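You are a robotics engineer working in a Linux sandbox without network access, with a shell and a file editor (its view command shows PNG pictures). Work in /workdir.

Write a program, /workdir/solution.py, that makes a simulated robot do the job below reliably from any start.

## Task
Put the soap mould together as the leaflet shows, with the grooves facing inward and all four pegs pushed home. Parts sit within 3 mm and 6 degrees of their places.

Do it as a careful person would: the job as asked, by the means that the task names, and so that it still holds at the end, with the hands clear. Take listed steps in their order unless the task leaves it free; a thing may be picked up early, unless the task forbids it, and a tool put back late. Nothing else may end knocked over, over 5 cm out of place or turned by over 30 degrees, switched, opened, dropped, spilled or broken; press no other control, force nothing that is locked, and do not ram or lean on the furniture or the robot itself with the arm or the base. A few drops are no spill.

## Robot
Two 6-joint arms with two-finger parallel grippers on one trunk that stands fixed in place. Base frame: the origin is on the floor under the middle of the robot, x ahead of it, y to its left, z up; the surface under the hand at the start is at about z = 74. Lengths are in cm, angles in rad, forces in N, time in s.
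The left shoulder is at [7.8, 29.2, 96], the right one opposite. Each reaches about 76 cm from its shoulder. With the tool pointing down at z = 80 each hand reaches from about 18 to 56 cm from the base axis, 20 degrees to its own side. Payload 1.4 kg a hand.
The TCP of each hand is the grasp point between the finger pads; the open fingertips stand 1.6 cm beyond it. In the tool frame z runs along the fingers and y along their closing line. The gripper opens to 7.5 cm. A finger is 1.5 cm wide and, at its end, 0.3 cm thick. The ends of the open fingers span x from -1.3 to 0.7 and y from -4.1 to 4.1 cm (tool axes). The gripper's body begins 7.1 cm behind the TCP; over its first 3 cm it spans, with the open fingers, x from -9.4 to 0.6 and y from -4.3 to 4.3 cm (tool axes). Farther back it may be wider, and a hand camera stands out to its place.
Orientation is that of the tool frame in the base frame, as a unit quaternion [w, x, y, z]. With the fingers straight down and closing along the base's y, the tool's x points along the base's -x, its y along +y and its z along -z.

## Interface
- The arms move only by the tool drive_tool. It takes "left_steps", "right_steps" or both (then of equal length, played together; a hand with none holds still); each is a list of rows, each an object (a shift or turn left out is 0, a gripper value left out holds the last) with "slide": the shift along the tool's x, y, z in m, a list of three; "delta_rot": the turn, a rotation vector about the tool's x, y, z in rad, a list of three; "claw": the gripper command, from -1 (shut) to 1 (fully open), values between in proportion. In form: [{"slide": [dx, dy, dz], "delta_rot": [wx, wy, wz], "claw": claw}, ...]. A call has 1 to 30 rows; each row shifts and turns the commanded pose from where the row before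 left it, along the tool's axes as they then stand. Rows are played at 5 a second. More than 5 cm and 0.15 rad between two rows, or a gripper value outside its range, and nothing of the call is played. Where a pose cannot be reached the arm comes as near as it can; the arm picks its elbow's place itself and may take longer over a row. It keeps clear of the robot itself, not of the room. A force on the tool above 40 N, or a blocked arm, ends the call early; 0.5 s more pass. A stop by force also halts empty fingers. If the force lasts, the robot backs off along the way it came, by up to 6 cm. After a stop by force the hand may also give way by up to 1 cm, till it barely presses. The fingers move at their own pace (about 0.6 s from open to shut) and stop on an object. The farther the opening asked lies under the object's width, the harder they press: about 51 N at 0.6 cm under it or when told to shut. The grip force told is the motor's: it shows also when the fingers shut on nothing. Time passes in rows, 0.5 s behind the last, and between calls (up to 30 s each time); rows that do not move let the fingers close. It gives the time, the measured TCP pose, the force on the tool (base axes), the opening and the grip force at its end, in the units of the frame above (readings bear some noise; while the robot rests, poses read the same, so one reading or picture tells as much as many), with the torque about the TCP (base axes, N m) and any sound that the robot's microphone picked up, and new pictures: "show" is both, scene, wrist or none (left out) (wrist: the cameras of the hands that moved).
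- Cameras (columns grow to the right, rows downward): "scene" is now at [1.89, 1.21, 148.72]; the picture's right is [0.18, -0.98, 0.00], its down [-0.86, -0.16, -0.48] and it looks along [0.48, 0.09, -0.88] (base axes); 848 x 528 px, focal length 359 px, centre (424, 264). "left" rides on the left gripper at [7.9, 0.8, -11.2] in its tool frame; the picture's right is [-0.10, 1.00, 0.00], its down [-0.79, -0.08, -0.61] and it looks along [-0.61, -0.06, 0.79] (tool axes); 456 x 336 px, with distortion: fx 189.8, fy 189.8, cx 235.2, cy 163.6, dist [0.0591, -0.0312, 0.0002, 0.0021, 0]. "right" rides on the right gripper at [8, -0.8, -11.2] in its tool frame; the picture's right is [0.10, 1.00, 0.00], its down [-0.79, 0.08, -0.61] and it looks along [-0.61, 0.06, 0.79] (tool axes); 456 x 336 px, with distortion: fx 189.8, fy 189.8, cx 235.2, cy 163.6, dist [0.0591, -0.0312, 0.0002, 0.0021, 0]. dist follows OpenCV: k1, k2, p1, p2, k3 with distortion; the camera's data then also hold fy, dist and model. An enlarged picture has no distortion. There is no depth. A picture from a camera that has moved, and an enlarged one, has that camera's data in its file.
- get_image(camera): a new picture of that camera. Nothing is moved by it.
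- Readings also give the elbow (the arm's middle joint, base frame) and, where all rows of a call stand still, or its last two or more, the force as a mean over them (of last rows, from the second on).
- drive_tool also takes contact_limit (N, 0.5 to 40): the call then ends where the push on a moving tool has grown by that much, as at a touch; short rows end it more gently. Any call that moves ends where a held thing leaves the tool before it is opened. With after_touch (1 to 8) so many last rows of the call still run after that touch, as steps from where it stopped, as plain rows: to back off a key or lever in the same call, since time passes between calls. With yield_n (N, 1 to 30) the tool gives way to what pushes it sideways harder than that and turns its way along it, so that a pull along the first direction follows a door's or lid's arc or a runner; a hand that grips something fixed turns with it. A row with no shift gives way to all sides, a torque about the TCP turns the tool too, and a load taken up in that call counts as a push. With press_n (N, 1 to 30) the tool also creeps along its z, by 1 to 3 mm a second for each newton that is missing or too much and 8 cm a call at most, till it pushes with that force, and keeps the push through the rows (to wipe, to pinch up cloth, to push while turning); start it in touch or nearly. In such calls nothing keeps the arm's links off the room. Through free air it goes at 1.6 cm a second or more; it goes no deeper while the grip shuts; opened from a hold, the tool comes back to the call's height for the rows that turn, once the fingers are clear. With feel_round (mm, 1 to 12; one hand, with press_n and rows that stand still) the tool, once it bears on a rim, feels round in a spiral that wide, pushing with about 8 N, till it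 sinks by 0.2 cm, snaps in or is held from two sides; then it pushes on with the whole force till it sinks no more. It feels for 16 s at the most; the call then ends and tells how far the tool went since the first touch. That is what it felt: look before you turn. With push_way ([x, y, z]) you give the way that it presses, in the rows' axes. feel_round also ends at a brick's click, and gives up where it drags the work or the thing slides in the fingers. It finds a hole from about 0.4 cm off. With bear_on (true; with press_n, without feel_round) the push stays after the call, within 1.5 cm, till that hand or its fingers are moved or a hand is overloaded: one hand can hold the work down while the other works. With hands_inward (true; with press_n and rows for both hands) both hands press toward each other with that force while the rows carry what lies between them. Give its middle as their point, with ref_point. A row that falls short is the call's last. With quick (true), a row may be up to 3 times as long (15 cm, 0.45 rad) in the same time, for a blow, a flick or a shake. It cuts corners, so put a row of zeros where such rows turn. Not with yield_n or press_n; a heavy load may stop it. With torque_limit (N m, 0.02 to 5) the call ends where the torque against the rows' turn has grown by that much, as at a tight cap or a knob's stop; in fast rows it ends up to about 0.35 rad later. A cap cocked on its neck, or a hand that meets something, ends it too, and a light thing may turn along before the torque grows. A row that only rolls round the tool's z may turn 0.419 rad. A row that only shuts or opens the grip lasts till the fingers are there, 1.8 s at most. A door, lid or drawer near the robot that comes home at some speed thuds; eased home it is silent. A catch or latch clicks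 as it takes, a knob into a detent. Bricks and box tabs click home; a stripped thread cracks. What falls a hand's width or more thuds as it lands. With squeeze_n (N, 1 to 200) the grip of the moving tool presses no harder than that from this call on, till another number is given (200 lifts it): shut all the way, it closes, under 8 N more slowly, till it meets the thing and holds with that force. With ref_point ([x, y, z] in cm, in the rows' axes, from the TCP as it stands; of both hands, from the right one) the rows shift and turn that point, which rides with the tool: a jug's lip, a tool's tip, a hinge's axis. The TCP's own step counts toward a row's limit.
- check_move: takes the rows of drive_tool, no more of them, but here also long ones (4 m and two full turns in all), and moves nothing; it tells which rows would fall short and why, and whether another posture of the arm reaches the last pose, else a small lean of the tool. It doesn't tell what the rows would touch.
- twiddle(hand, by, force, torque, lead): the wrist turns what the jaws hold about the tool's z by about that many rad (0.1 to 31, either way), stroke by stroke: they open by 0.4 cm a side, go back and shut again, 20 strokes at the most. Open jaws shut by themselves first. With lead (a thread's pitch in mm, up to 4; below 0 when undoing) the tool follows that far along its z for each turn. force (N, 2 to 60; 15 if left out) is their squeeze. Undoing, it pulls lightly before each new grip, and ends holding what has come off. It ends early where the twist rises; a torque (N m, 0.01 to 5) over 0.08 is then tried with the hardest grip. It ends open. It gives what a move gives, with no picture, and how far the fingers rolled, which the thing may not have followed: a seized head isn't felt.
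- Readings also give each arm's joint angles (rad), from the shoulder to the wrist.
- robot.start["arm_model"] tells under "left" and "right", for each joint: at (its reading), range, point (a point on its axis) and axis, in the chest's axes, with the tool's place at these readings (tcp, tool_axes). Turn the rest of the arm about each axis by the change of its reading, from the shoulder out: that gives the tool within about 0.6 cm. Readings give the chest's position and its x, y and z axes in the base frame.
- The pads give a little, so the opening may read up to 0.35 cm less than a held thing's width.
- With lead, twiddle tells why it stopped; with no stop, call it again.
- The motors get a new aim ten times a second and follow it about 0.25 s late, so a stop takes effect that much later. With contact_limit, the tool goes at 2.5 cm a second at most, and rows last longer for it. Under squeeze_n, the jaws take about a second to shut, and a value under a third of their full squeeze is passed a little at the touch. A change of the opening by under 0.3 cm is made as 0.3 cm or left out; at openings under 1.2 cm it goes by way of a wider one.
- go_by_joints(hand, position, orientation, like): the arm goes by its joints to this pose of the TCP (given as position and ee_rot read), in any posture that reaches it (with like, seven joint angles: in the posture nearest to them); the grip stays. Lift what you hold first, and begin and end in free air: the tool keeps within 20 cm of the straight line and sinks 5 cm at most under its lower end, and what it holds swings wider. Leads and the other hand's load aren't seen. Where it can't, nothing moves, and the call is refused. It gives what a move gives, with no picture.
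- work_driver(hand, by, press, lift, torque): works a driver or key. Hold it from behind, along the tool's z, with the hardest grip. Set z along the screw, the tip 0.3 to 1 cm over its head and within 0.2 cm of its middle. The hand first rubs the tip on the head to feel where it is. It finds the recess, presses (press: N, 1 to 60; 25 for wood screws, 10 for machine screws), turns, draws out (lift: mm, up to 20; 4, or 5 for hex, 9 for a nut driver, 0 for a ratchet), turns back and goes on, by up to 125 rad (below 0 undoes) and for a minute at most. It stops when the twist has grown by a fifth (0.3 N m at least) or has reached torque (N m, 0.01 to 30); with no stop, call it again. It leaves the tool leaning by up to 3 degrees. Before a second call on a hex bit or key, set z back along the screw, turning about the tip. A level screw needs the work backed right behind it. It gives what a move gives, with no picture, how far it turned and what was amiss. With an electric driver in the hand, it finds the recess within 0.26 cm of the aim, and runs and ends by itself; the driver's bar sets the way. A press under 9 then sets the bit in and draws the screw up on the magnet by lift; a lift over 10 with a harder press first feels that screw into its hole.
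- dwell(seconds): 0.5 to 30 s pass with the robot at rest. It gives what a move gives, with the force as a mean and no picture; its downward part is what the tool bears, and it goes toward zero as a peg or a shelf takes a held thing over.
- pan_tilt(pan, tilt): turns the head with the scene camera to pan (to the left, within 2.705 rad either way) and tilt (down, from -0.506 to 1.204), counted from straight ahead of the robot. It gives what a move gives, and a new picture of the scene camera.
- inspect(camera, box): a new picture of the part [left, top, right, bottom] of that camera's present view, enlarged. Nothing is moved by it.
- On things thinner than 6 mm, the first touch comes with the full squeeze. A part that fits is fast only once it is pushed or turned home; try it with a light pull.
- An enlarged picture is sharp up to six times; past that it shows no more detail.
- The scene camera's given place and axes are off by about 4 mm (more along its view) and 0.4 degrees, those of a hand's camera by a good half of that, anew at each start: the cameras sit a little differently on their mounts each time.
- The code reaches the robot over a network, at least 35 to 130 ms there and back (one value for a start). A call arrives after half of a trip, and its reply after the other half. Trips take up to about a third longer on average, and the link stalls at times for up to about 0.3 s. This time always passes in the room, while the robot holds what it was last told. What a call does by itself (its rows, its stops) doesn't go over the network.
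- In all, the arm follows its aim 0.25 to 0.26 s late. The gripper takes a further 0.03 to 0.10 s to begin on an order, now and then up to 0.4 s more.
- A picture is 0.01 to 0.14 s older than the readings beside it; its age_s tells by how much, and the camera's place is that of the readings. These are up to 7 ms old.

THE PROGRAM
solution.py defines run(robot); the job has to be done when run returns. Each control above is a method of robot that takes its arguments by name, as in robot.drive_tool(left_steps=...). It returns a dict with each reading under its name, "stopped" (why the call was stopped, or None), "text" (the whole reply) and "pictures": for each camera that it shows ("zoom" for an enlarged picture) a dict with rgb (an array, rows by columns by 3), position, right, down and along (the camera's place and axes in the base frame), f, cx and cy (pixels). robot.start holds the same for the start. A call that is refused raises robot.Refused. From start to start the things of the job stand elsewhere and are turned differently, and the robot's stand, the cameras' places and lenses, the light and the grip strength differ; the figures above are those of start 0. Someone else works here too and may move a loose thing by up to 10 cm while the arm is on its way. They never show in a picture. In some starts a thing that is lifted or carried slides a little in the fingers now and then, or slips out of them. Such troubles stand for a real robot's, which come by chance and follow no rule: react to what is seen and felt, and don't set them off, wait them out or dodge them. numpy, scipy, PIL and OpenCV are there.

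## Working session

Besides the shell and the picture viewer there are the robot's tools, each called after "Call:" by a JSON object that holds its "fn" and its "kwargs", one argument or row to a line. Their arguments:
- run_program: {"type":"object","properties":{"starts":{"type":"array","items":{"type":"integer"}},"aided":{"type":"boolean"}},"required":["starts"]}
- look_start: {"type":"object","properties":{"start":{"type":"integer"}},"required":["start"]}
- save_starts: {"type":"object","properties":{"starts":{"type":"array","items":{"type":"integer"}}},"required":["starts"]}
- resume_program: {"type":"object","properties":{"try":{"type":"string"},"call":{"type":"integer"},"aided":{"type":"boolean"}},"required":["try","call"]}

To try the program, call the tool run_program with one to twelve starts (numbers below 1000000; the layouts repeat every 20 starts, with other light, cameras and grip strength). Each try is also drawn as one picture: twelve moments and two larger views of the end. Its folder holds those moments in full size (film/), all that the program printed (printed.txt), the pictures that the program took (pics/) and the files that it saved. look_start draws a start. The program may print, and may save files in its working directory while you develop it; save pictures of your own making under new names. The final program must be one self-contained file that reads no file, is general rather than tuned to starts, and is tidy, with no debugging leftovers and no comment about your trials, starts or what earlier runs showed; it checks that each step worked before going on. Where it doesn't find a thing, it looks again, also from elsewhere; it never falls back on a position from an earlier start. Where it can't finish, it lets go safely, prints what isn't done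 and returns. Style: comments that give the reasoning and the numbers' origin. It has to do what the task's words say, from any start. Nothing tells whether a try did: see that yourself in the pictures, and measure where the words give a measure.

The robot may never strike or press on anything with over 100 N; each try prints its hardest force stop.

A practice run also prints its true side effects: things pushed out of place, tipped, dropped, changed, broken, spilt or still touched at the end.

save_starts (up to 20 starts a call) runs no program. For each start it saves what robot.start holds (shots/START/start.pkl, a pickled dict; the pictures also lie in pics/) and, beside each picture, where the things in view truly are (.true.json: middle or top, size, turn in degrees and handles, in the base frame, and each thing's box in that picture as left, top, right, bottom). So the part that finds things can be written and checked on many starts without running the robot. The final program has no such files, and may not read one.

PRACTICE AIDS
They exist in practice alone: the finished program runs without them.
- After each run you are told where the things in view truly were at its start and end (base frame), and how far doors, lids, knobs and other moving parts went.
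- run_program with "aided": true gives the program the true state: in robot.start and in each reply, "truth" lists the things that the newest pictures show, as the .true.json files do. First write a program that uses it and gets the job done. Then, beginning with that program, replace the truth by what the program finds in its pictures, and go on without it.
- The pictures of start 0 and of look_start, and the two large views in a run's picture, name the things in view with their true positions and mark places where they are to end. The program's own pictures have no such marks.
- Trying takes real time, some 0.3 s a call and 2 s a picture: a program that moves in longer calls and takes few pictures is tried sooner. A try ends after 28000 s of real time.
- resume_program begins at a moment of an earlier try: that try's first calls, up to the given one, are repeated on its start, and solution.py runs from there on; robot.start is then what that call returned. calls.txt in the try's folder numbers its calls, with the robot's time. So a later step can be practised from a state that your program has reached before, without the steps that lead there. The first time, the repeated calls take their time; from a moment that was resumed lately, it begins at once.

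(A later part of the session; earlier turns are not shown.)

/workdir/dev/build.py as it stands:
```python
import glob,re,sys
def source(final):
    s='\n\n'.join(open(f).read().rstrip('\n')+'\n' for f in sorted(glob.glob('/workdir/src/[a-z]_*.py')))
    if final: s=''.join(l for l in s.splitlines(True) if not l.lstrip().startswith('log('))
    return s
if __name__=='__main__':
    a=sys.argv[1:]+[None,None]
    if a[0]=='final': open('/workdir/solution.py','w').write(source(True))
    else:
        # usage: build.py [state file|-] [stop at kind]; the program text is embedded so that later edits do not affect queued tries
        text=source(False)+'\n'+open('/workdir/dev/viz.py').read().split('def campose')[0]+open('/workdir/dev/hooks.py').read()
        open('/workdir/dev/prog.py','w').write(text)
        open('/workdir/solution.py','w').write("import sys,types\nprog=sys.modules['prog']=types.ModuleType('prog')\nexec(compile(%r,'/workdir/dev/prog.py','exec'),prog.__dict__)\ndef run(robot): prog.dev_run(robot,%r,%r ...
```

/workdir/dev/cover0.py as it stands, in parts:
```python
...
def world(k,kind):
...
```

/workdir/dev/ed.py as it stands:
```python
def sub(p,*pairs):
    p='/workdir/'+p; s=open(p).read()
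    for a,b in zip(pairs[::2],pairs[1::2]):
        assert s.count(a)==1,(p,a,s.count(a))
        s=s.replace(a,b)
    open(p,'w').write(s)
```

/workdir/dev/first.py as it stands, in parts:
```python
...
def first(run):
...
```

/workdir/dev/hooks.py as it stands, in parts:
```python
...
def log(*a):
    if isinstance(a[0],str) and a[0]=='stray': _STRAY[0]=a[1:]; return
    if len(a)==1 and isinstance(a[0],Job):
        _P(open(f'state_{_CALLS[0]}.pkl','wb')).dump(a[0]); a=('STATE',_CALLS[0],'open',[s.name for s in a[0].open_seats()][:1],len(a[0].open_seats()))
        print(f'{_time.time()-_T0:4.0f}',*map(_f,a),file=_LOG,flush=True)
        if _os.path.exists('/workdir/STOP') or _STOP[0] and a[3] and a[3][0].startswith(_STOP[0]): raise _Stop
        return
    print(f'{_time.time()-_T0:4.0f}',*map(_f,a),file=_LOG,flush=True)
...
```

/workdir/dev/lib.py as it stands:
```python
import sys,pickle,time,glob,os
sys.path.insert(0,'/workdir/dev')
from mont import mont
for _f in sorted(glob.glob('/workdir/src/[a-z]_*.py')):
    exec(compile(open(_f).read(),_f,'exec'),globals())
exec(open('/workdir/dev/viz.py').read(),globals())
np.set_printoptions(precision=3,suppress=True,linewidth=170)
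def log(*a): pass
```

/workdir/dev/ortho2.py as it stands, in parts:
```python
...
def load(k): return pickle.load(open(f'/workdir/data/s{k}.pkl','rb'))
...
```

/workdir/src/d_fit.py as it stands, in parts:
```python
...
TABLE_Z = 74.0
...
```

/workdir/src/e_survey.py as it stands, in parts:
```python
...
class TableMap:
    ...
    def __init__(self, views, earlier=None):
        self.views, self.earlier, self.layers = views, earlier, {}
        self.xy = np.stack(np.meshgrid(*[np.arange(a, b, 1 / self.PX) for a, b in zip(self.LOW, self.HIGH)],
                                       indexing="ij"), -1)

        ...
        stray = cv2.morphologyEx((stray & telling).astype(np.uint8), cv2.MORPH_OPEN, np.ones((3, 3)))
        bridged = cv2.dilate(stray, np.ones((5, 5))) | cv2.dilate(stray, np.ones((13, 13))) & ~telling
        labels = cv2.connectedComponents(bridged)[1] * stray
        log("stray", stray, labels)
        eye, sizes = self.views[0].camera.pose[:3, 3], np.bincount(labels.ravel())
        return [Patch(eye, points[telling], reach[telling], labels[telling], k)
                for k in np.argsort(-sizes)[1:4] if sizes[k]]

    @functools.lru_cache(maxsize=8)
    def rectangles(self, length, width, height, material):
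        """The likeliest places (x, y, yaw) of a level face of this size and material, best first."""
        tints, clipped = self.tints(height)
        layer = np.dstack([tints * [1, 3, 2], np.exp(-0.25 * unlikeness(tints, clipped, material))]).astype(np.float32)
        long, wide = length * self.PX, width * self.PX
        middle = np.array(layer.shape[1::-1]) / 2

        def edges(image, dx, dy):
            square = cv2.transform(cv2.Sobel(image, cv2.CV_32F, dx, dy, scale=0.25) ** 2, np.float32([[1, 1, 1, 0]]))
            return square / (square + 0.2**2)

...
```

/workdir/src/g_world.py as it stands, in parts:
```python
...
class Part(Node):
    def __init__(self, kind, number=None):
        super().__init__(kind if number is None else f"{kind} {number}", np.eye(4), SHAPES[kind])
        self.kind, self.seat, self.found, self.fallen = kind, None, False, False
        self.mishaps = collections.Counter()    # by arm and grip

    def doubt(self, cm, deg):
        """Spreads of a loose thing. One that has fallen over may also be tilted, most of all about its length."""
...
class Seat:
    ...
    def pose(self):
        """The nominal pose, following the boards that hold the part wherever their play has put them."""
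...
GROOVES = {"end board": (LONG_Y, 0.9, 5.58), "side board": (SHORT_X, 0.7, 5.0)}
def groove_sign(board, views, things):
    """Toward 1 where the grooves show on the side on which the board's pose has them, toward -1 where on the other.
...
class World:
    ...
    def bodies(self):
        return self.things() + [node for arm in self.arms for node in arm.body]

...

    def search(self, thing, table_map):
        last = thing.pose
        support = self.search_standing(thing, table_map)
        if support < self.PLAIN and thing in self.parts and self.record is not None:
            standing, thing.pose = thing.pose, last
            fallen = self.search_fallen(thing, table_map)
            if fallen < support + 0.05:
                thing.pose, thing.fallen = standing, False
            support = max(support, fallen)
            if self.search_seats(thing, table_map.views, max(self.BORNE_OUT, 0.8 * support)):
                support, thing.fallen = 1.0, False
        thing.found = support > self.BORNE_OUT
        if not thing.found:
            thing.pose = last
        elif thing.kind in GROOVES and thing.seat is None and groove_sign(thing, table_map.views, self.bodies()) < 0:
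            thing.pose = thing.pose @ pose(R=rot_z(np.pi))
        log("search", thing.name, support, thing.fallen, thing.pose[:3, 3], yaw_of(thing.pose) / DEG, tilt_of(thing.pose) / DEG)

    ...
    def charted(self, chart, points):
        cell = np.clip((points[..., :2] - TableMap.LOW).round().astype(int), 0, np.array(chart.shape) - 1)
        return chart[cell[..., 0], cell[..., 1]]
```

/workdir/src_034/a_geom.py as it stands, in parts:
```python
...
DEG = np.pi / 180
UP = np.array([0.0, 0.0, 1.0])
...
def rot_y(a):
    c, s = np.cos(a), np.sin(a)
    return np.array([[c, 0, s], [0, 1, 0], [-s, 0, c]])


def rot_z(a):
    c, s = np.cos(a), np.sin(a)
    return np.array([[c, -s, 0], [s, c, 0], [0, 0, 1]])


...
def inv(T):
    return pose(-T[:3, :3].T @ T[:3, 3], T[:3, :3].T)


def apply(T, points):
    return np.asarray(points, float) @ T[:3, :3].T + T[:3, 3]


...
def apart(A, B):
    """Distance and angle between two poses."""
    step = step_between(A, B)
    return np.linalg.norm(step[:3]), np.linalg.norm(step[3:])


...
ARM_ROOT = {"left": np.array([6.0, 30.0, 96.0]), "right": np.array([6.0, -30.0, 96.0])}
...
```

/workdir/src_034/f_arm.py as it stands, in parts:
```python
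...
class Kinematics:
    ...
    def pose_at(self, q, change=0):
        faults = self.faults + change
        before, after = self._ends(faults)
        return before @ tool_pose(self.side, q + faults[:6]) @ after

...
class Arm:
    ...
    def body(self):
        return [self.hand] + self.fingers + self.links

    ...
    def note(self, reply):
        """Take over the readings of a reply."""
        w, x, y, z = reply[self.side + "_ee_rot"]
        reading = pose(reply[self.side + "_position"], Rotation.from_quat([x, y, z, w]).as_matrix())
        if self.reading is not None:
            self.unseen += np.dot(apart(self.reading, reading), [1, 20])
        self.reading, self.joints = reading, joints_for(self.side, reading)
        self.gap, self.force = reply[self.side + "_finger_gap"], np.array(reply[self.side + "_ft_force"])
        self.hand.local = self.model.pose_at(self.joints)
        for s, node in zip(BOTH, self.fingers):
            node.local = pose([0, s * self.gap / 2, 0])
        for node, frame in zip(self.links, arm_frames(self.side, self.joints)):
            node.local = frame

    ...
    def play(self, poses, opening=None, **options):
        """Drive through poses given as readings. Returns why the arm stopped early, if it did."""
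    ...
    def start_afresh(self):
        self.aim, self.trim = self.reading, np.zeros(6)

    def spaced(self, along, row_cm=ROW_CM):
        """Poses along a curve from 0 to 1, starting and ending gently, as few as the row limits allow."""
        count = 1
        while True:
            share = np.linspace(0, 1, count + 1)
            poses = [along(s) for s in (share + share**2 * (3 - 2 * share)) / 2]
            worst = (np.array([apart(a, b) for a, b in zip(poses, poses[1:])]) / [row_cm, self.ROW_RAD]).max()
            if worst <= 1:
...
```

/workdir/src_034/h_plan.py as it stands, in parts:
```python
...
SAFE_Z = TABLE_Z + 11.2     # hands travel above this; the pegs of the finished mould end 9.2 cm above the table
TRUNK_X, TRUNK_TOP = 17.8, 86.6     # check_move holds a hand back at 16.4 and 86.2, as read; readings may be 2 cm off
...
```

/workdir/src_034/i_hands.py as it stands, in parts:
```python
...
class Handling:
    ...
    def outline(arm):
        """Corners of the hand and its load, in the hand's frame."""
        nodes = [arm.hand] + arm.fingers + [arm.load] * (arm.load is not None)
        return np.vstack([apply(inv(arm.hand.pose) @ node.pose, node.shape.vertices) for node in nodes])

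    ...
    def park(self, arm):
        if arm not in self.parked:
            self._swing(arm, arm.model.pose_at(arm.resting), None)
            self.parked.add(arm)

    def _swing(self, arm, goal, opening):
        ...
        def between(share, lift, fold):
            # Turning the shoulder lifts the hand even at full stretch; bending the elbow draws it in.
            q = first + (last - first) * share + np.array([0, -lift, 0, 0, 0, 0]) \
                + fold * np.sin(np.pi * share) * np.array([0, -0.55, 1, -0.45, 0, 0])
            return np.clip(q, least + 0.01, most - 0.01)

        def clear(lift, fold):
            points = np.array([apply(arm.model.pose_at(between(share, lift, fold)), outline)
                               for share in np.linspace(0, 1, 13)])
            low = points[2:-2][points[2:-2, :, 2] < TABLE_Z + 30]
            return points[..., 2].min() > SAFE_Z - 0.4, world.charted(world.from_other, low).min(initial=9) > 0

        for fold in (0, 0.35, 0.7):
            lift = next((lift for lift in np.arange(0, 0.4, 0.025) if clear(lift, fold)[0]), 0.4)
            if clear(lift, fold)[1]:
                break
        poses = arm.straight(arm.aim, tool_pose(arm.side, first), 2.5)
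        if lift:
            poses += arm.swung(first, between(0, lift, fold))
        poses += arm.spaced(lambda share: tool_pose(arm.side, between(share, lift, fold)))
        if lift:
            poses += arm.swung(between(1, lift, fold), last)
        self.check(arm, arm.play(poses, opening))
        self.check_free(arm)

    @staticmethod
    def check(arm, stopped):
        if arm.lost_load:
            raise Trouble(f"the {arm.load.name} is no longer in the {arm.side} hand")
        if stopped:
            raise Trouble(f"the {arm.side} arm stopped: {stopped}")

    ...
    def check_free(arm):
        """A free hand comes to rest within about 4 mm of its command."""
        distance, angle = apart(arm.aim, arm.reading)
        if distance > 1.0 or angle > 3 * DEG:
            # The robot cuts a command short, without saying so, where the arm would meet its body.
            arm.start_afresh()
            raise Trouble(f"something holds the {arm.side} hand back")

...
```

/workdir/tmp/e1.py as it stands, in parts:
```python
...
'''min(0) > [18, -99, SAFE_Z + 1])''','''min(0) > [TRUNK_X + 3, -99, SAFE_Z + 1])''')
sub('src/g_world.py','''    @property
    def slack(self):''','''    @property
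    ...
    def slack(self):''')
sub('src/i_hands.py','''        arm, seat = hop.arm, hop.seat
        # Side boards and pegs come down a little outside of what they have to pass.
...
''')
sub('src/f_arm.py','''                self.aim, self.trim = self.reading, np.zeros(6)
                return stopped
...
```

Call:
{"fn": "run_program", "kwargs": {
  "starts": [0]
}}

```text
start 0: the program ran to its end; ended at 43 s after 14 calls; force stops 0; side effects: none; picture: runs/042_start0/film.png
truly, at the start (base frame, cm): soap mould base middle [40.9, 15.8, 74.9], turned -87.0 degrees; mould end board middle [46.6, -6.4, 77.6], turned -92.0 degrees; mould side board middle [47.9, 38.0, 76.5], turned -1.0 degrees; long divider middle [51.6, 46.5, 77.1], turned -7.0 degrees; top batten middle [67.5, 7.7, 74.6], turned -96.0 degrees; mould end board middle [46.2, -11.4, 77.6], turned -87.0 degrees; mould side board middle [45.5, 41.5, 76.5], turned 0.0 degrees; long divider middle [52.2, 50.7, 77.1], turned -7.0 degrees; top batten middle [47.2, 65.2, 74.6], turned -32.0 degrees; short divider middle [37.8, -21.5, 77.1], turned -73.0 degrees; mould peg middle [61.2, -20.8, 78.2], turned -116.0 degrees; short divider middle [38.9, -25.0, 77.1], turned -73.0 degrees; mould peg middle [59.5, -24.1, 78.2], turned -116.0 degrees; short divider middle [40.0, -28.6, 77.1], turned -73.0 degrees; mould peg middle [57.9, -27.4, 78.2], turned -116.0 degrees; short divider middle [41.1, -32.1, 77.1], turned -73.0 degrees
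truly, at the end (base frame, cm): soap mould base middle [40.9, 15.8, 74.9], turned -87.0 degrees; mould end board middle [46.6, -6.4, 77.6], turned -92.0 degrees; mould side board middle [47.9, 38.0, 76.5], turned -1.0 degrees; long divider middle [51.6, 46.5, 77.1], turned -7.0 degrees; top batten middle [67.5, 7.7, 74.6], turned -96.0 degrees; mould end board middle [46.2, -11.4, 77.6], turned -87.0 degrees; mould side board middle [45.5, 41.5, 76.5], turned 0.0 degrees; long divider middle [52.2, 50.7, 77.1], turned -7.0 degrees; top batten middle [47.2, 65.2, 74.6], turned -32.0 degrees; short divider middle [37.8, -21.5, 77.1], turned -73.0 degrees; mould peg middle [61.2, -20.8, 78.2], turned -116.0 degrees; short divider middle [38.9, -25.0, 77.1], turned -73.0 degrees; mould peg middle [59.5, -24.1, 78.2], turned -116.0 degrees; short divider middle [40.0, -28.6, 77.1], turned -73.0 degrees; mould peg middle [57.9, -27.4, 78.2], turned -116.0 degrees; short divider middle [41.1, -32.1, 77.1], turned -73.0 degrees
moved [ 39.24 -21.79  97.15] [-0.07  0.13  0.04  0.06  0.06 -0.01] [ 0.2  0.3  1.5  1.2 -0.   0.3]
t: 3.1;left_position: [27.73, 18.66, 101.21];left_ee_rot: [0.0, 0.001, 1.0, 0.002];left_ft_force: [0.8, -0.3, -0.2];left_moment: [0.04, 0.01, 0.01];le None 3.1
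sync [ 39.21 -21.74  97.17] [-0.03  0.05  0.02  0.11 -0.01  0.12] [ 0.2  0.3  1.5  1.2 -0.   0.3]
t: 4.9;left_position: [27.73, 18.66, 101.21];left_ee_rot: [0.0, 0.001, 1.0, 0.002];left_ft_force: [-0.3, -0.7, -0.3];left_moment: [0.0, 0.01, 0.01];le None 4.9
sync like [ 39.21 -21.74  97.17] [0. 0. 0. 0. 0. 0.] [ 0.2  0.3  1.5  1.2 -0.   0.3]
rest [ 11.75 -55.83  98.31] [-0.05 -0.01 -0.04  0.02  0.02  0.1 ] [-1.35  0.1   1.7   1.3   0.   -0.  ]
desynced [ 39.46 -22.78  98.84] [ 0.15 -0.86  1.73  0.59 -2.73  0.32] [ 0.18  0.25  1.49  1.21 -0.01  0.27]
t: 14.0;left_position: [27.73, 18.66, 101.21];left_ee_rot: [0.0, 0.001, 1.0, 0.002];left_ft_force: [0.0, 0.4, 0.2];left_moment: [0.02, 0.0, -0.01];lef None 14.0
sync [ 39.46 -22.81  98.82] [ 0.   -0.03 -0.02  0.01  0.   -0.11] [ 0.17  0.25  1.49  1.21 -0.01  0.27]
rest [ 11.82 -55.83  98.3 ] [ 0.02 -0.01 -0.05 -0.14  0.   -0.15] [-1.35  0.1   1.7   1.3   0.    0.  ]
limit [ 58.95 -18.04  97.98] [-0.03 -0.11 -0.03  0.1  -0.    0.09] [ 0.2   0.98  0.4   1.28 -0.    0.3 ]
t: 25.0;left_position: [27.73, 18.66, 101.21];left_ee_rot: [0.0, 0.001, 1.0, 0.002];left_ft_force: [-0.4, 0.6, 0.0];left_moment: [-0.01, 0.0, 0.03];le None 25.0
sync [ 58.87 -18.03  97.88] [-0.08  0.01 -0.1   0.01  0.22  0.01] [ 0.2   0.98  0.41  1.28 -0.    0.3 ]
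rest [ 11.84 -55.8   98.27] [ 0.04  0.02 -0.08 -0.05 -0.07 -0.15] [-1.35  0.1   1.7   1.3  -0.    0.  ]
limit [ 53.31 -16.26 103.2 ] [-0.1   0.15 -0.    0.17  0.03  0.24] [ 0.2   0.7   0.71  1.53 -0.    2.05]
t: 37.3;left_position: [27.73, 18.66, 101.21];left_ee_rot: [0.0, 0.001, 1.0, 0.002];left_ft_force: [0.6, 0.0, -0.6];left_moment: [0.0, -0.02, 0.01];le None 37.3
sync [ 53.29 -16.29 103.25] [-0.02 -0.03  0.05  0.04  0.16 -0.15] [ 0.2   0.7   0.7   1.53 -0.    2.05]
rest [ 11.77 -55.81  98.34] [-0.03  0.01 -0.01  0.11 -0.06 -0.31] [-1.35  0.1   1.7   1.3  -0.    0.  ]
```

```bash
cd /workdir && cat > dev/e.py <<'E'
from ed import sub
sub('src/f_arm.py',
'''        w, x, y, z = reply[self.side + "_ee_rot"]
        reading = pose(reply[self.side + "_position"], Rotation.from_quat([x, y, z, w]).as_matrix())
''','''        self.stance = {name: list(reply[self.side + key]) for name, key in
                       (("position", "_position"), ("orientation", "_ee_rot"), ("like", "_joint angles"))}
        reading = pose(self.stance["position"], Rotation.from_quat(np.roll(self.stance["orientation"], -1)).as_matrix())
''',
'''        self.aim, self.trim = self.reading, np.zeros(6)
''','''        self.aim, self.trim = self.reading, np.zeros(6)

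    def give_way(self):
        """Command the pose at which the hand stands. Rows can't do that, as they only tell changes, and the robot
        cuts a command short without saying so where the arm would meet its body."""
        self.start_afresh()
        with contextlib.suppress(self.robot.Refused):
            self.note(self.robot.go_by_joints(hand=self.side, **self.stance))
''')
sub('src/i_hands.py',
'''            self._swing(arm, arm.model.pose_at(arm.resting), None)
''','''            # At rest the hand is 26 cm from the shoulder; a load that points that way needs the arm stretched out more.
            stretch = np.array([0, 0.6, -0.8, 0.15, 0, 0]) * np.interp(self.outline(arm)[:, 0].max(), [15, 30], [0, 1])
            self._swing(arm, arm.model.pose_at(arm.resting + stretch), None)
''',
'''        def clear(lift, fold):
            points = np.array([apply(arm.model.pose_at(between(share, lift, fold)), outline)
                               for share in np.linspace(0, 1, 13)])
            low = points[2:-2][points[2:-2, :, 2] < TABLE_Z + 30]
            return points[..., 2].min() > SAFE_Z - 0.4, world.charted(world.from_other, low).min(initial=9) > 0

        for fold in (0, 0.35, 0.7):
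            lift = next((lift for lift in np.arange(0, 0.4, 0.025) if clear(lift, fold)[0]), 0.4)
            if clear(lift, fold)[1]:
                break
''','''        def passage(fold):
            """How much of the way meets tall things or the arm's own shoulder, and the lift that clears the rest."""
            for lift in np.arange(0, 0.41, 0.025):
                points = np.array([apply(arm.model.pose_at(between(share, lift, fold)), outline)
                                   for share in np.linspace(0, 1, 13)])
                if (points[..., 2] > np.where(points[..., 0] < TRUNK_X, TRUNK_TOP + 1, SAFE_Z - 0.4)).all():
                    break
            low = points[2:-2][points[2:-2, :, 2] < TABLE_Z + 30]
            at_shoulder = np.linalg.norm((low - ARM_ROOT[arm.side])[:, :2], axis=1) < 9
            return np.sum((world.charted(world.from_other, low) == 0) + 10 * at_shoulder) + abs(fold), lift, fold

        _, lift, fold = min(map(passage, (0, 0.35, 0.7, -0.5)))
        log("swing", _, lift, fold) if _ or lift else None
''',
'''        self.check(arm, arm.play(poses, opening))
        self.check_free(arm)
''','''        stopped = arm.play(poses, opening)
        if arm.lost_load:
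            arm.load.trail = [T @ inv(arm.reading) @ arm.load.pose for T in poses]
        self.check(arm, stopped)
        self.check_free(arm)
''',
'''        """A free hand comes to rest within about 4 mm of its command."""
        distance, angle = apart(arm.aim, arm.reading)
        if distance > 1.0 or angle > 3 * DEG:
            # The robot cuts a command short, without saying so, where the arm would meet its body.
            arm.start_afresh()
''','''        """A free hand comes to rest within about 4 mm of its command; a board held by its end weighs it down by 1 cm."""
        distance, angle = apart(arm.aim, arm.reading)
        if max(distance, angle / (3 * DEG)) > 1 + (0 if arm.load is None else abs(arm.grip.point[0]) / 14):
            arm.give_way()
''')
sub('src/g_world.py',
'''        self.mishaps = collections.Counter()    # by arm and grip
''','''        self.mishaps = collections.Counter()    # by arm and grip
        self.trail = []                         # the way along which it has slipped from a hand
''',
'''        if not thing.found:
            thing.pose = last
        elif thing.kind in GROOVES and thing.seat is None and groove_sign(thing, table_map.views, self.bodies()) < 0:
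            thing.pose = thing.pose @ pose(R=rot_z(np.pi))
''','''        if not thing.found:
            thing.pose = last
        elif thing.kind in GROOVES and thing.seat is None:
            self.turn_right(thing, table_map.views, last)
''',
'''    def search(self, thing, table_map):
''','''    def turn_right(self, board, views, last):
        """Settle which way round a board is that has just been found."""
        if groove_sign(board, views, self.bodies()) < 0:
            board.pose = board.pose @ pose(R=rot_z(np.pi))
        if board.kind == "side board" and board.fallen:
            # It looks the same upside down and end for end, but will not have spun round in its fall.
            last = min(board.trail + [last], key=lambda T: np.linalg.norm((T - board.pose)[:2, 3]))
            board.pose = min(board.pose, board.pose @ pose(UP * 5, rot_y(np.pi)), key=lambda T: apart(T, last)[1] + 3 * (T[2, 2] < -0.7))
        board.trail = []

    def search(self, thing, table_map):
''')
sub('src/e_survey.py',
'''    @functools.lru_cache(maxsize=8)
    def rectangles(self, length, width, height, material):
        """The likeliest places (x, y, yaw) of a level face of this size and material, best first."""
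''','''    def rectangles(self, *face):
        """The likeliest places of a level face of some length, width, height and material, best first."""
        if face not in self.places:
            self.places[face] = self._rectangles(*face)
        return self.places[face]

    def _rectangles(self, length, width, height, material):
''',
'''self.views, self.earlier, self.layers = views, earlier, {}''','''self.views, self.earlier, self.layers, self.places = views, earlier, {}, {}''')
E
python dev/e.py; cat dev/hooks.py; cat dev/ghost.py
```

```text
# dev only: logging, picture saving and state saving, wrapped round the program's classes
import time as _time, pickle as _pickle, traceback as _tb, os as _os
_T0=_time.time(); _LOG=open('log.txt','w'); _N=[0]; _CALLS=[0]; _STOP=[None]; _PICS=[]
def _f(x):
    if isinstance(x,Fit): return _save(x)
    if isinstance(x,np.ndarray):
        if x.shape==(6,): return '['+' '.join(f'{v:5.2f}' for v in x[:3])+' |'+' '.join(f'{v:4.1f}' for v in x[3:]/DEG)+']'
        return '['+' '.join(f'{v:.2f}' for v in x.ravel())+']'
    if isinstance(x,(float,np.floating)): return f'{x:.2f}'
    return str(x)
class _Stop(BaseException): pass
class _P(_pickle.Pickler):
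    def persistent_id(self,o):
        if isinstance(o,_Robot): return ('robot',)
        if isinstance(o,TableMap) or isinstance(o,tuple) and len(o)==4 and isinstance(o[0],np.ndarray) and o[0].ndim==3: return ('none',)
        if isinstance(o,Shape): return ('shape',next(k for k,v in _shapes().items() if v is o))
        if isinstance(o,np.ndarray) and o.ndim==3 and o.dtype==np.uint8: return ('rgb',o.shape)
def _shapes(): return {**SHAPES,**FINGERS,'palm':PALM,'w':WRIST,'f':FOREARM_LINK,'u':UPPER_LINK}
def _load(path,robot):
    class U(_pickle.Unpickler):
        def persistent_load(self,p): return robot if p[0]=='robot' else None if p[0]=='none' else _shapes()[p[1]] if p[0]=='shape' else np.zeros(p[1],np.uint8) if p[0]=='rgb' else grips_for(p[1])[p[2]]
    return U(open(path,'rb') if isinstance(path,str) else path).load()
_STRAY=[None]
def log(*a):
    if isinstance(a[0],str) and a[0]=='stray': _STRAY[0]=a[1:]; return
    if len(a)==1 and isinstance(a[0],Job):
        _P(open(f'state_{_CALLS[0]}.pkl','wb')).dump(a[0]); a=('STATE',_CALLS[0],'open',[s.name for s in a[0].open_seats()][:1],len(a[0].open_seats()))
        print(f'{_time.time()-_T0:4.0f}',*map(_f,a),file=_LOG,flush=True)
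        if _os.path.exists('/workdir/STOP') or _STOP[0] and a[3] and a[3][0].startswith(_STOP[0]): raise _Stop
        return
    print(f'{_time.time()-_T0:4.0f}',*map(_f,a),file=_LOG,flush=True)
def _save(fit):
    _N[0]+=1
    ims=[draw(m,1) for m in fit.marks]; H=max(i.shape[0] for i in ims); left=np.zeros((max(H,338*len(ims[:-1])),460,3),np.uint8)
    for j,i in enumerate(ims[:-1]): left[338*j:338*j+i.shape[0],:i.shape[1]]=i[:,:460]
    right=np.zeros((left.shape[0],852,3),np.uint8); right[:ims[-1].shape[0],:ims[-1].shape[1]]=ims[-1]
    cv2.imwrite(f'look{_N[0]:03d}.jpg',np.hstack([left,right])[:,:,::-1],[1,85])
    return f'look {_N[0]}'
_look=Handling.look
def _look2(self,arm,middle,doubts,*a,**k):
    before={n:n.local for n in [arm.hand]+list(doubts)}; un=arm.unseen
    f=open(f'pre{_N[0]+1:03d}.pkl','wb'); _P(f).dump((self,arm,middle,doubts,a,k)); _PICS.clear()
    try: fit=_look(self,arm,middle,doubts,*a,**k)
    finally: _pickle.dump([{**p,'rgb':cv2.imencode('.jpg',p['rgb'],[1,95,cv2.IMWRITE_JPEG_SAMPLING_FACTOR,cv2.IMWRITE_JPEG_SAMPLING_FACTOR_444])[1]} for p in _PICS],f); f.close()
    first=next(iter(doubts),None); low=min([(fit.support(p)[0],p.name) for p in fit.parts if fit.support(p)[1]>40],default=(1,''))
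    log('  ',fit,f'{arm.side[0]} un {un:.0f} sup',' '.join(f'{m.support().mean() if len(m.uv) else 0:.2f}' for m in fit.marks),f'low {low[0]:.2f}','hand',own_step(before[arm.hand],arm.hand.local),
        *([first.name,own_step(before[first],first.local),f'{fit.support(first if first in fit.parts else arm.load)[0]:.2f}' if first in fit.parts or arm.load else ''] if first else []))
    return fit
Handling.look=_look2
_play=Arm.play
def _play2(self,poses,opening=None,**k):
    r0=self.reading; s=_play(self,poses,opening,**k)
    log(f'   move {self.side[0]} {len(poses)}',*([f'open {opening:.1f}'] if opening is not None else []),f'gap {self.gap:.2f}','by',step_between(r0,poses[-1])[:3],'lag',step_between(poses[-1],self.reading),'F',self.force.round(0).astype(int).tolist(),s or '')
    return s
Arm.play=_play2
# practice drops at a random moment of a carry. start // 1000: 1 all kinds, 2 no boards, 3 boards only (and stop at the pegs)
_START=int((_os.getcwd().split('start')+['0'])[1]); _MODE=_START//1000%10; _RNG=np.random.default_rng(_START); _ARMED=[None]; _TRUTH=collections.deque(maxlen=6)
_CFG={'drops':_MODE,'stop':{3:'peg',4:'peg',5:'long'}.get(_MODE)}; _DROPPED=collections.Counter()
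_take=Handling.take
def _take2(self,hop):
    _take(self,hop); board='board' in hop.part.kind
    p={1:0.22,2:0.3*(not board),3:0.5*board,4:0.8*board,5:0.7*(not board)}.get(_CFG.get('drops'),0)
    _ARMED[0]=(_RNG.uniform(0.12,1) if _MODE<4 else _RNG.uniform(0.2,0.55)) if _RNG.random()<p and not _DROPPED[hop.part.name] else None
Handling.take=_take2
def _play3(self,poses,opening=None,**k):
    if _ARMED[0] and self.load is not None and len(poses)>5:
        n=max(int(_ARMED[0]*len(poses)),1); _ARMED[0]=None; _DROPPED[self.load.name]+=1
        _play2(self,poses[:n],opening,**k)
        if _MODE>3: _play2(self,self.straight(self.aim,self.aim@pose(R=rot_x(_RNG.choice(BOTH)*_RNG.uniform(12,28)*DEG))))
        log('DROP',self.load.name,n,len(poses),self.load.pose[:3,3],yaw_of(self.load.pose)/DEG)
        _play(self,[self.aim]*2,self.grip.width+1.5); _play(self,[self.aim]*2,0); return 'dropped'
    return _play2(self,poses,opening,**k)
Arm.play=_play3
_search=World.search
def _search2(self,thing,table_map):
    _search(self,thing,table_map)
    if self.levelled and thing in self.parts and self.from_edge.size>1:
          seen={str(t['centre']):t for ts in _TRUTH for t in ts if thing.kind in t['name']}
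          known=[apply(o.pose,o.shape.bounds.mean(0)) for o in self.things() if o.kind==thing.kind and o is not thing]
          if seen: log('   truth',*[(t['centre'],t['yaw'],t['tilt']) for t in seen.values() if all(np.linalg.norm(k-t['centre'])>1.3 for k in known)],'mine',apply(thing.pose,thing.shape.bounds.mean(0)))
World.search=_search2
class _Robot:
    def __init__(s,r): s._r=r; s.start=r.start; s.Refused=r.Refused
    def __getattr__(s,n):
        def call(**k):
            _CALLS[0]+=1; r=getattr(s._r,n)(**k)
            if n=='inspect': _PICS.append(dict(r['pictures']['zoom']))
            if n=='inspect' and k['camera']=='scene' and r.get('truth'):
                _TRUTH.append(r['truth']['things'] if isinstance(r['truth'],dict) and 'things' in r['truth'] else r['truth'])
            for key in r:
                if any(w in key for w in ('sound','heard','microphone')): log('   SOUND',key,r[key])
            return r
        return call
def dev_run(robot,resume,stop=None):
    R=_Robot(robot); _STOP[0]=stop or _CFG.get('stop')
    try:
        if resume:
            job=_load('/workdir/'+resume,R); _CALLS[0]=int(resume.split('_')[-1][:-4])
            _CFG.pop('drops',None)
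        else: job=Job(R)
        job.run()
    except _Stop: print('stopped on purpose')
    except Exception: log(_tb.format_exc()); raise
    log('END',_CALLS[0])
# dry run of the whole job with a perfect robot and blank pictures; catches slips in the control flow
import sys; sys.path.insert(0,'/workdir/dev')
import lib,traceback
from fake import *
lib._tb=traceback
def say(*a):
    if isinstance(a[0],str) and a[0].split()[0] in('HOP','HANDOVER','TROUBLE','SET','PRESS','PULL'): print(*[f'{x:.1f}' if isinstance(x,float) else x for x in a],flush=True)
lib.log=say
class Ghost(Fake):
    Refused=KeyError; blank=False; width={'left':0,'right':0}
    def __init__(s,k):
        super().__init__(k); s.r={k:v for k,v in s.start.items() if k!='pictures'}; s.r['stopped']=None
    def drive_tool(s,left_steps=None,right_steps=None,**k):
        side='left' if left_steps else 'right'; w,x,y,z=s.r[side+'_ee_rot']; T=pose(s.r[side+'_position'],Rotation.from_quat([x,y,z,w]).as_matrix())
        rows=left_steps or right_steps; assert len(rows)<=30
        for row in rows:
            assert np.linalg.norm(row['slide'])<=0.05 and np.linalg.norm(row['delta_rot'])<=0.15
            T=T@stepped(np.r_[np.array(row['slide'])*100,row['delta_rot']])
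            if min((joints_for(side,T)-JOINT_LOW).min(),(JOINT_HIGH-joints_for(side,T)).min())<-0.011: print('  out of reach',side,joints_for(side,T))
            if 'claw' in row: s.r[side+'_finger_gap']=max((row['claw']+1)/2*7.5,s.width[side]-0.05)
        x,y,z,w=Rotation.from_matrix(T[:3,:3]).as_quat(); s.r[side+'_ee_rot']=[w,x,y,z]; s.r[side+'_position']=T[:3,3]; return dict(s.r)
    def inspect(s,camera,box):
        if not s.blank: return super().inspect(camera,box)
        arm=next((a for a in s.J.world.arms if a.side==camera),None); T=s.J.world.head.pose if arm is None else arm.reading@arm.mount
        return {'pictures':{'zoom':dict(rgb=np.full((84,114,3),100,np.uint8),f=45,cx=57,cy=42,position=T[:3,3],right=T[:3,0],down=T[:3,1],along=T[:3,2])}}
Fit._round=(lambda f: lambda s,*a: None if G.blank else f(s,*a))(Fit._round)
Fit.support=(lambda f: lambda s,*a,**k: (0.6,100) if G.blank else f(s,*a,**k))(Fit.support)
lib.groove_sign=(lambda f: lambda *a: 1 if G.blank else f(*a))(lib.groove_sign)
def seize(s,hop,f=Handling.seize): G.width[hop.arm.side]=hop.grip.width; f(s,hop)
Handling.seize=seize
for k in map(int,sys.argv[1].split(',')):
    G=Ghost(k); G.J=J=Job(G); J.take_stock(); G.blank=True; W=J.world; W.survey=lambda:None; print('== layout',k)
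    for a in sys.argv[2:]:
        name,x,y,yaw,roll=a.split(','); p=next(p for p in W.parts if p.name==name); W.lose(p); p.found=p.fallen=True
        p.pose=Obstacles(W,[p]).rests(pose([float(x),float(y),80],rot_z(float(yaw)*DEG)@(rot_y if p.kind=='peg' else rot_x)(float(roll)*DEG)),p.shape,np.array([float(x),float(y),1e4]))[-1]
    J.run()
```

```bash
cd /workdir && sed -i "s/    log('END',_CALLS\[0\])/    log('END',_CALLS[0],'peak MB',__import__('resource').getrusage(0).ru_maxrss\/\/1024)/" dev/hooks.py && cd dev && python ghost.py 14 "side board 1,51.6,45.7,-171,90" 2>&1 | tail -32 | cut -c1-150; cd .. && python dev/build.py -
```

```text
== layout 14
PULL base left 15.0 5.0
PULL batten 1 left -9 25.0 roll 0 9.0 4.8
PULL batten 2 left 0 30.0 roll 0 9.0 4.8
HOP end board 1 left at 0, heading 180, pitch 10 -> a free place at (42, 24) 8.0 2
HOP end board 1 left at 0, heading 0, pitch 10 -> end board at (13, 0) 4.0 1
HOP end board 2 right at -5, heading 90, pitch 30 -> a free place at (45, -33) 15.6 2
HOP end board 2 right at 0, heading 180, pitch 20 -> end board at (-13, 0) 4.2 1
HOP side board 2 left at -8, heading 0, pitch 5 -> side board at (0, -8) 9.9 1
HANDOVER side board 1 0.3 left flat at 4, heading 0, pitch 15 -> at 0, heading 180, pitch 30 0.0 1.0 [ 35. -12.  92.] 30.0 15.0
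HOP side board 1 right at 0, heading 180, pitch 30 -> a free place at (51, 0) 8.7 2
HOP side board 1 left at 0, heading 180, pitch 25 -> side board at (0, 8) 4.4 1
HOP peg 4 left at 0, heading 0, pitch 50 -> peg at (13, -9) 6.6 1
HOP peg 2 right at 0, heading 0, pitch 15 -> peg at (-13, 9) 8.0 2
HOP peg 2 left at 0, heading 0, pitch 10 -> peg at (13, 9) 4.0 1
HOP peg 1 right at 0, heading 0, pitch 30 -> peg at (-13, -9) 4.6 1
HOP peg 3 right at 0, heading 0, pitch 15 -> peg at (-13, 9) 4.0 1
HOP long divider 1 left at 0, heading 0, pitch 10 -> long divider at (0, -3) 4.0 1
HOP long divider 2 left at 0, heading 0, pitch 10 -> long divider at (0, 3) 4.0 1
HOP short divider 4 left at 0, heading 0, pitch 20 -> short divider at (-7, 0) 4.4 1
HOP short divider 3 left at -1, heading 0, pitch 40 -> short divider at (-2, 0) 6.4 1
HOP short divider 1 right at 0, heading 0, pitch 10 -> short rack at 6 8.4 2
HOP short divider 1 left at 0, heading 0, pitch 20 -> short divider at (2, 0) 4.4 1
HOP short divider 2 right at 0, heading 0, pitch 10 -> short rack at 6 8.4 2
HOP short divider 2 left at 0, heading 0, pitch 20 -> short divider at (7, 0) 4.4 1
HOP batten 2 left at 0, heading 0, pitch 10 -> batten at (0, -5) 4.1 1
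HOP batten 1 left at 0, heading 0, pitch 25 -> batten at (0, 5) 4.4 1
```

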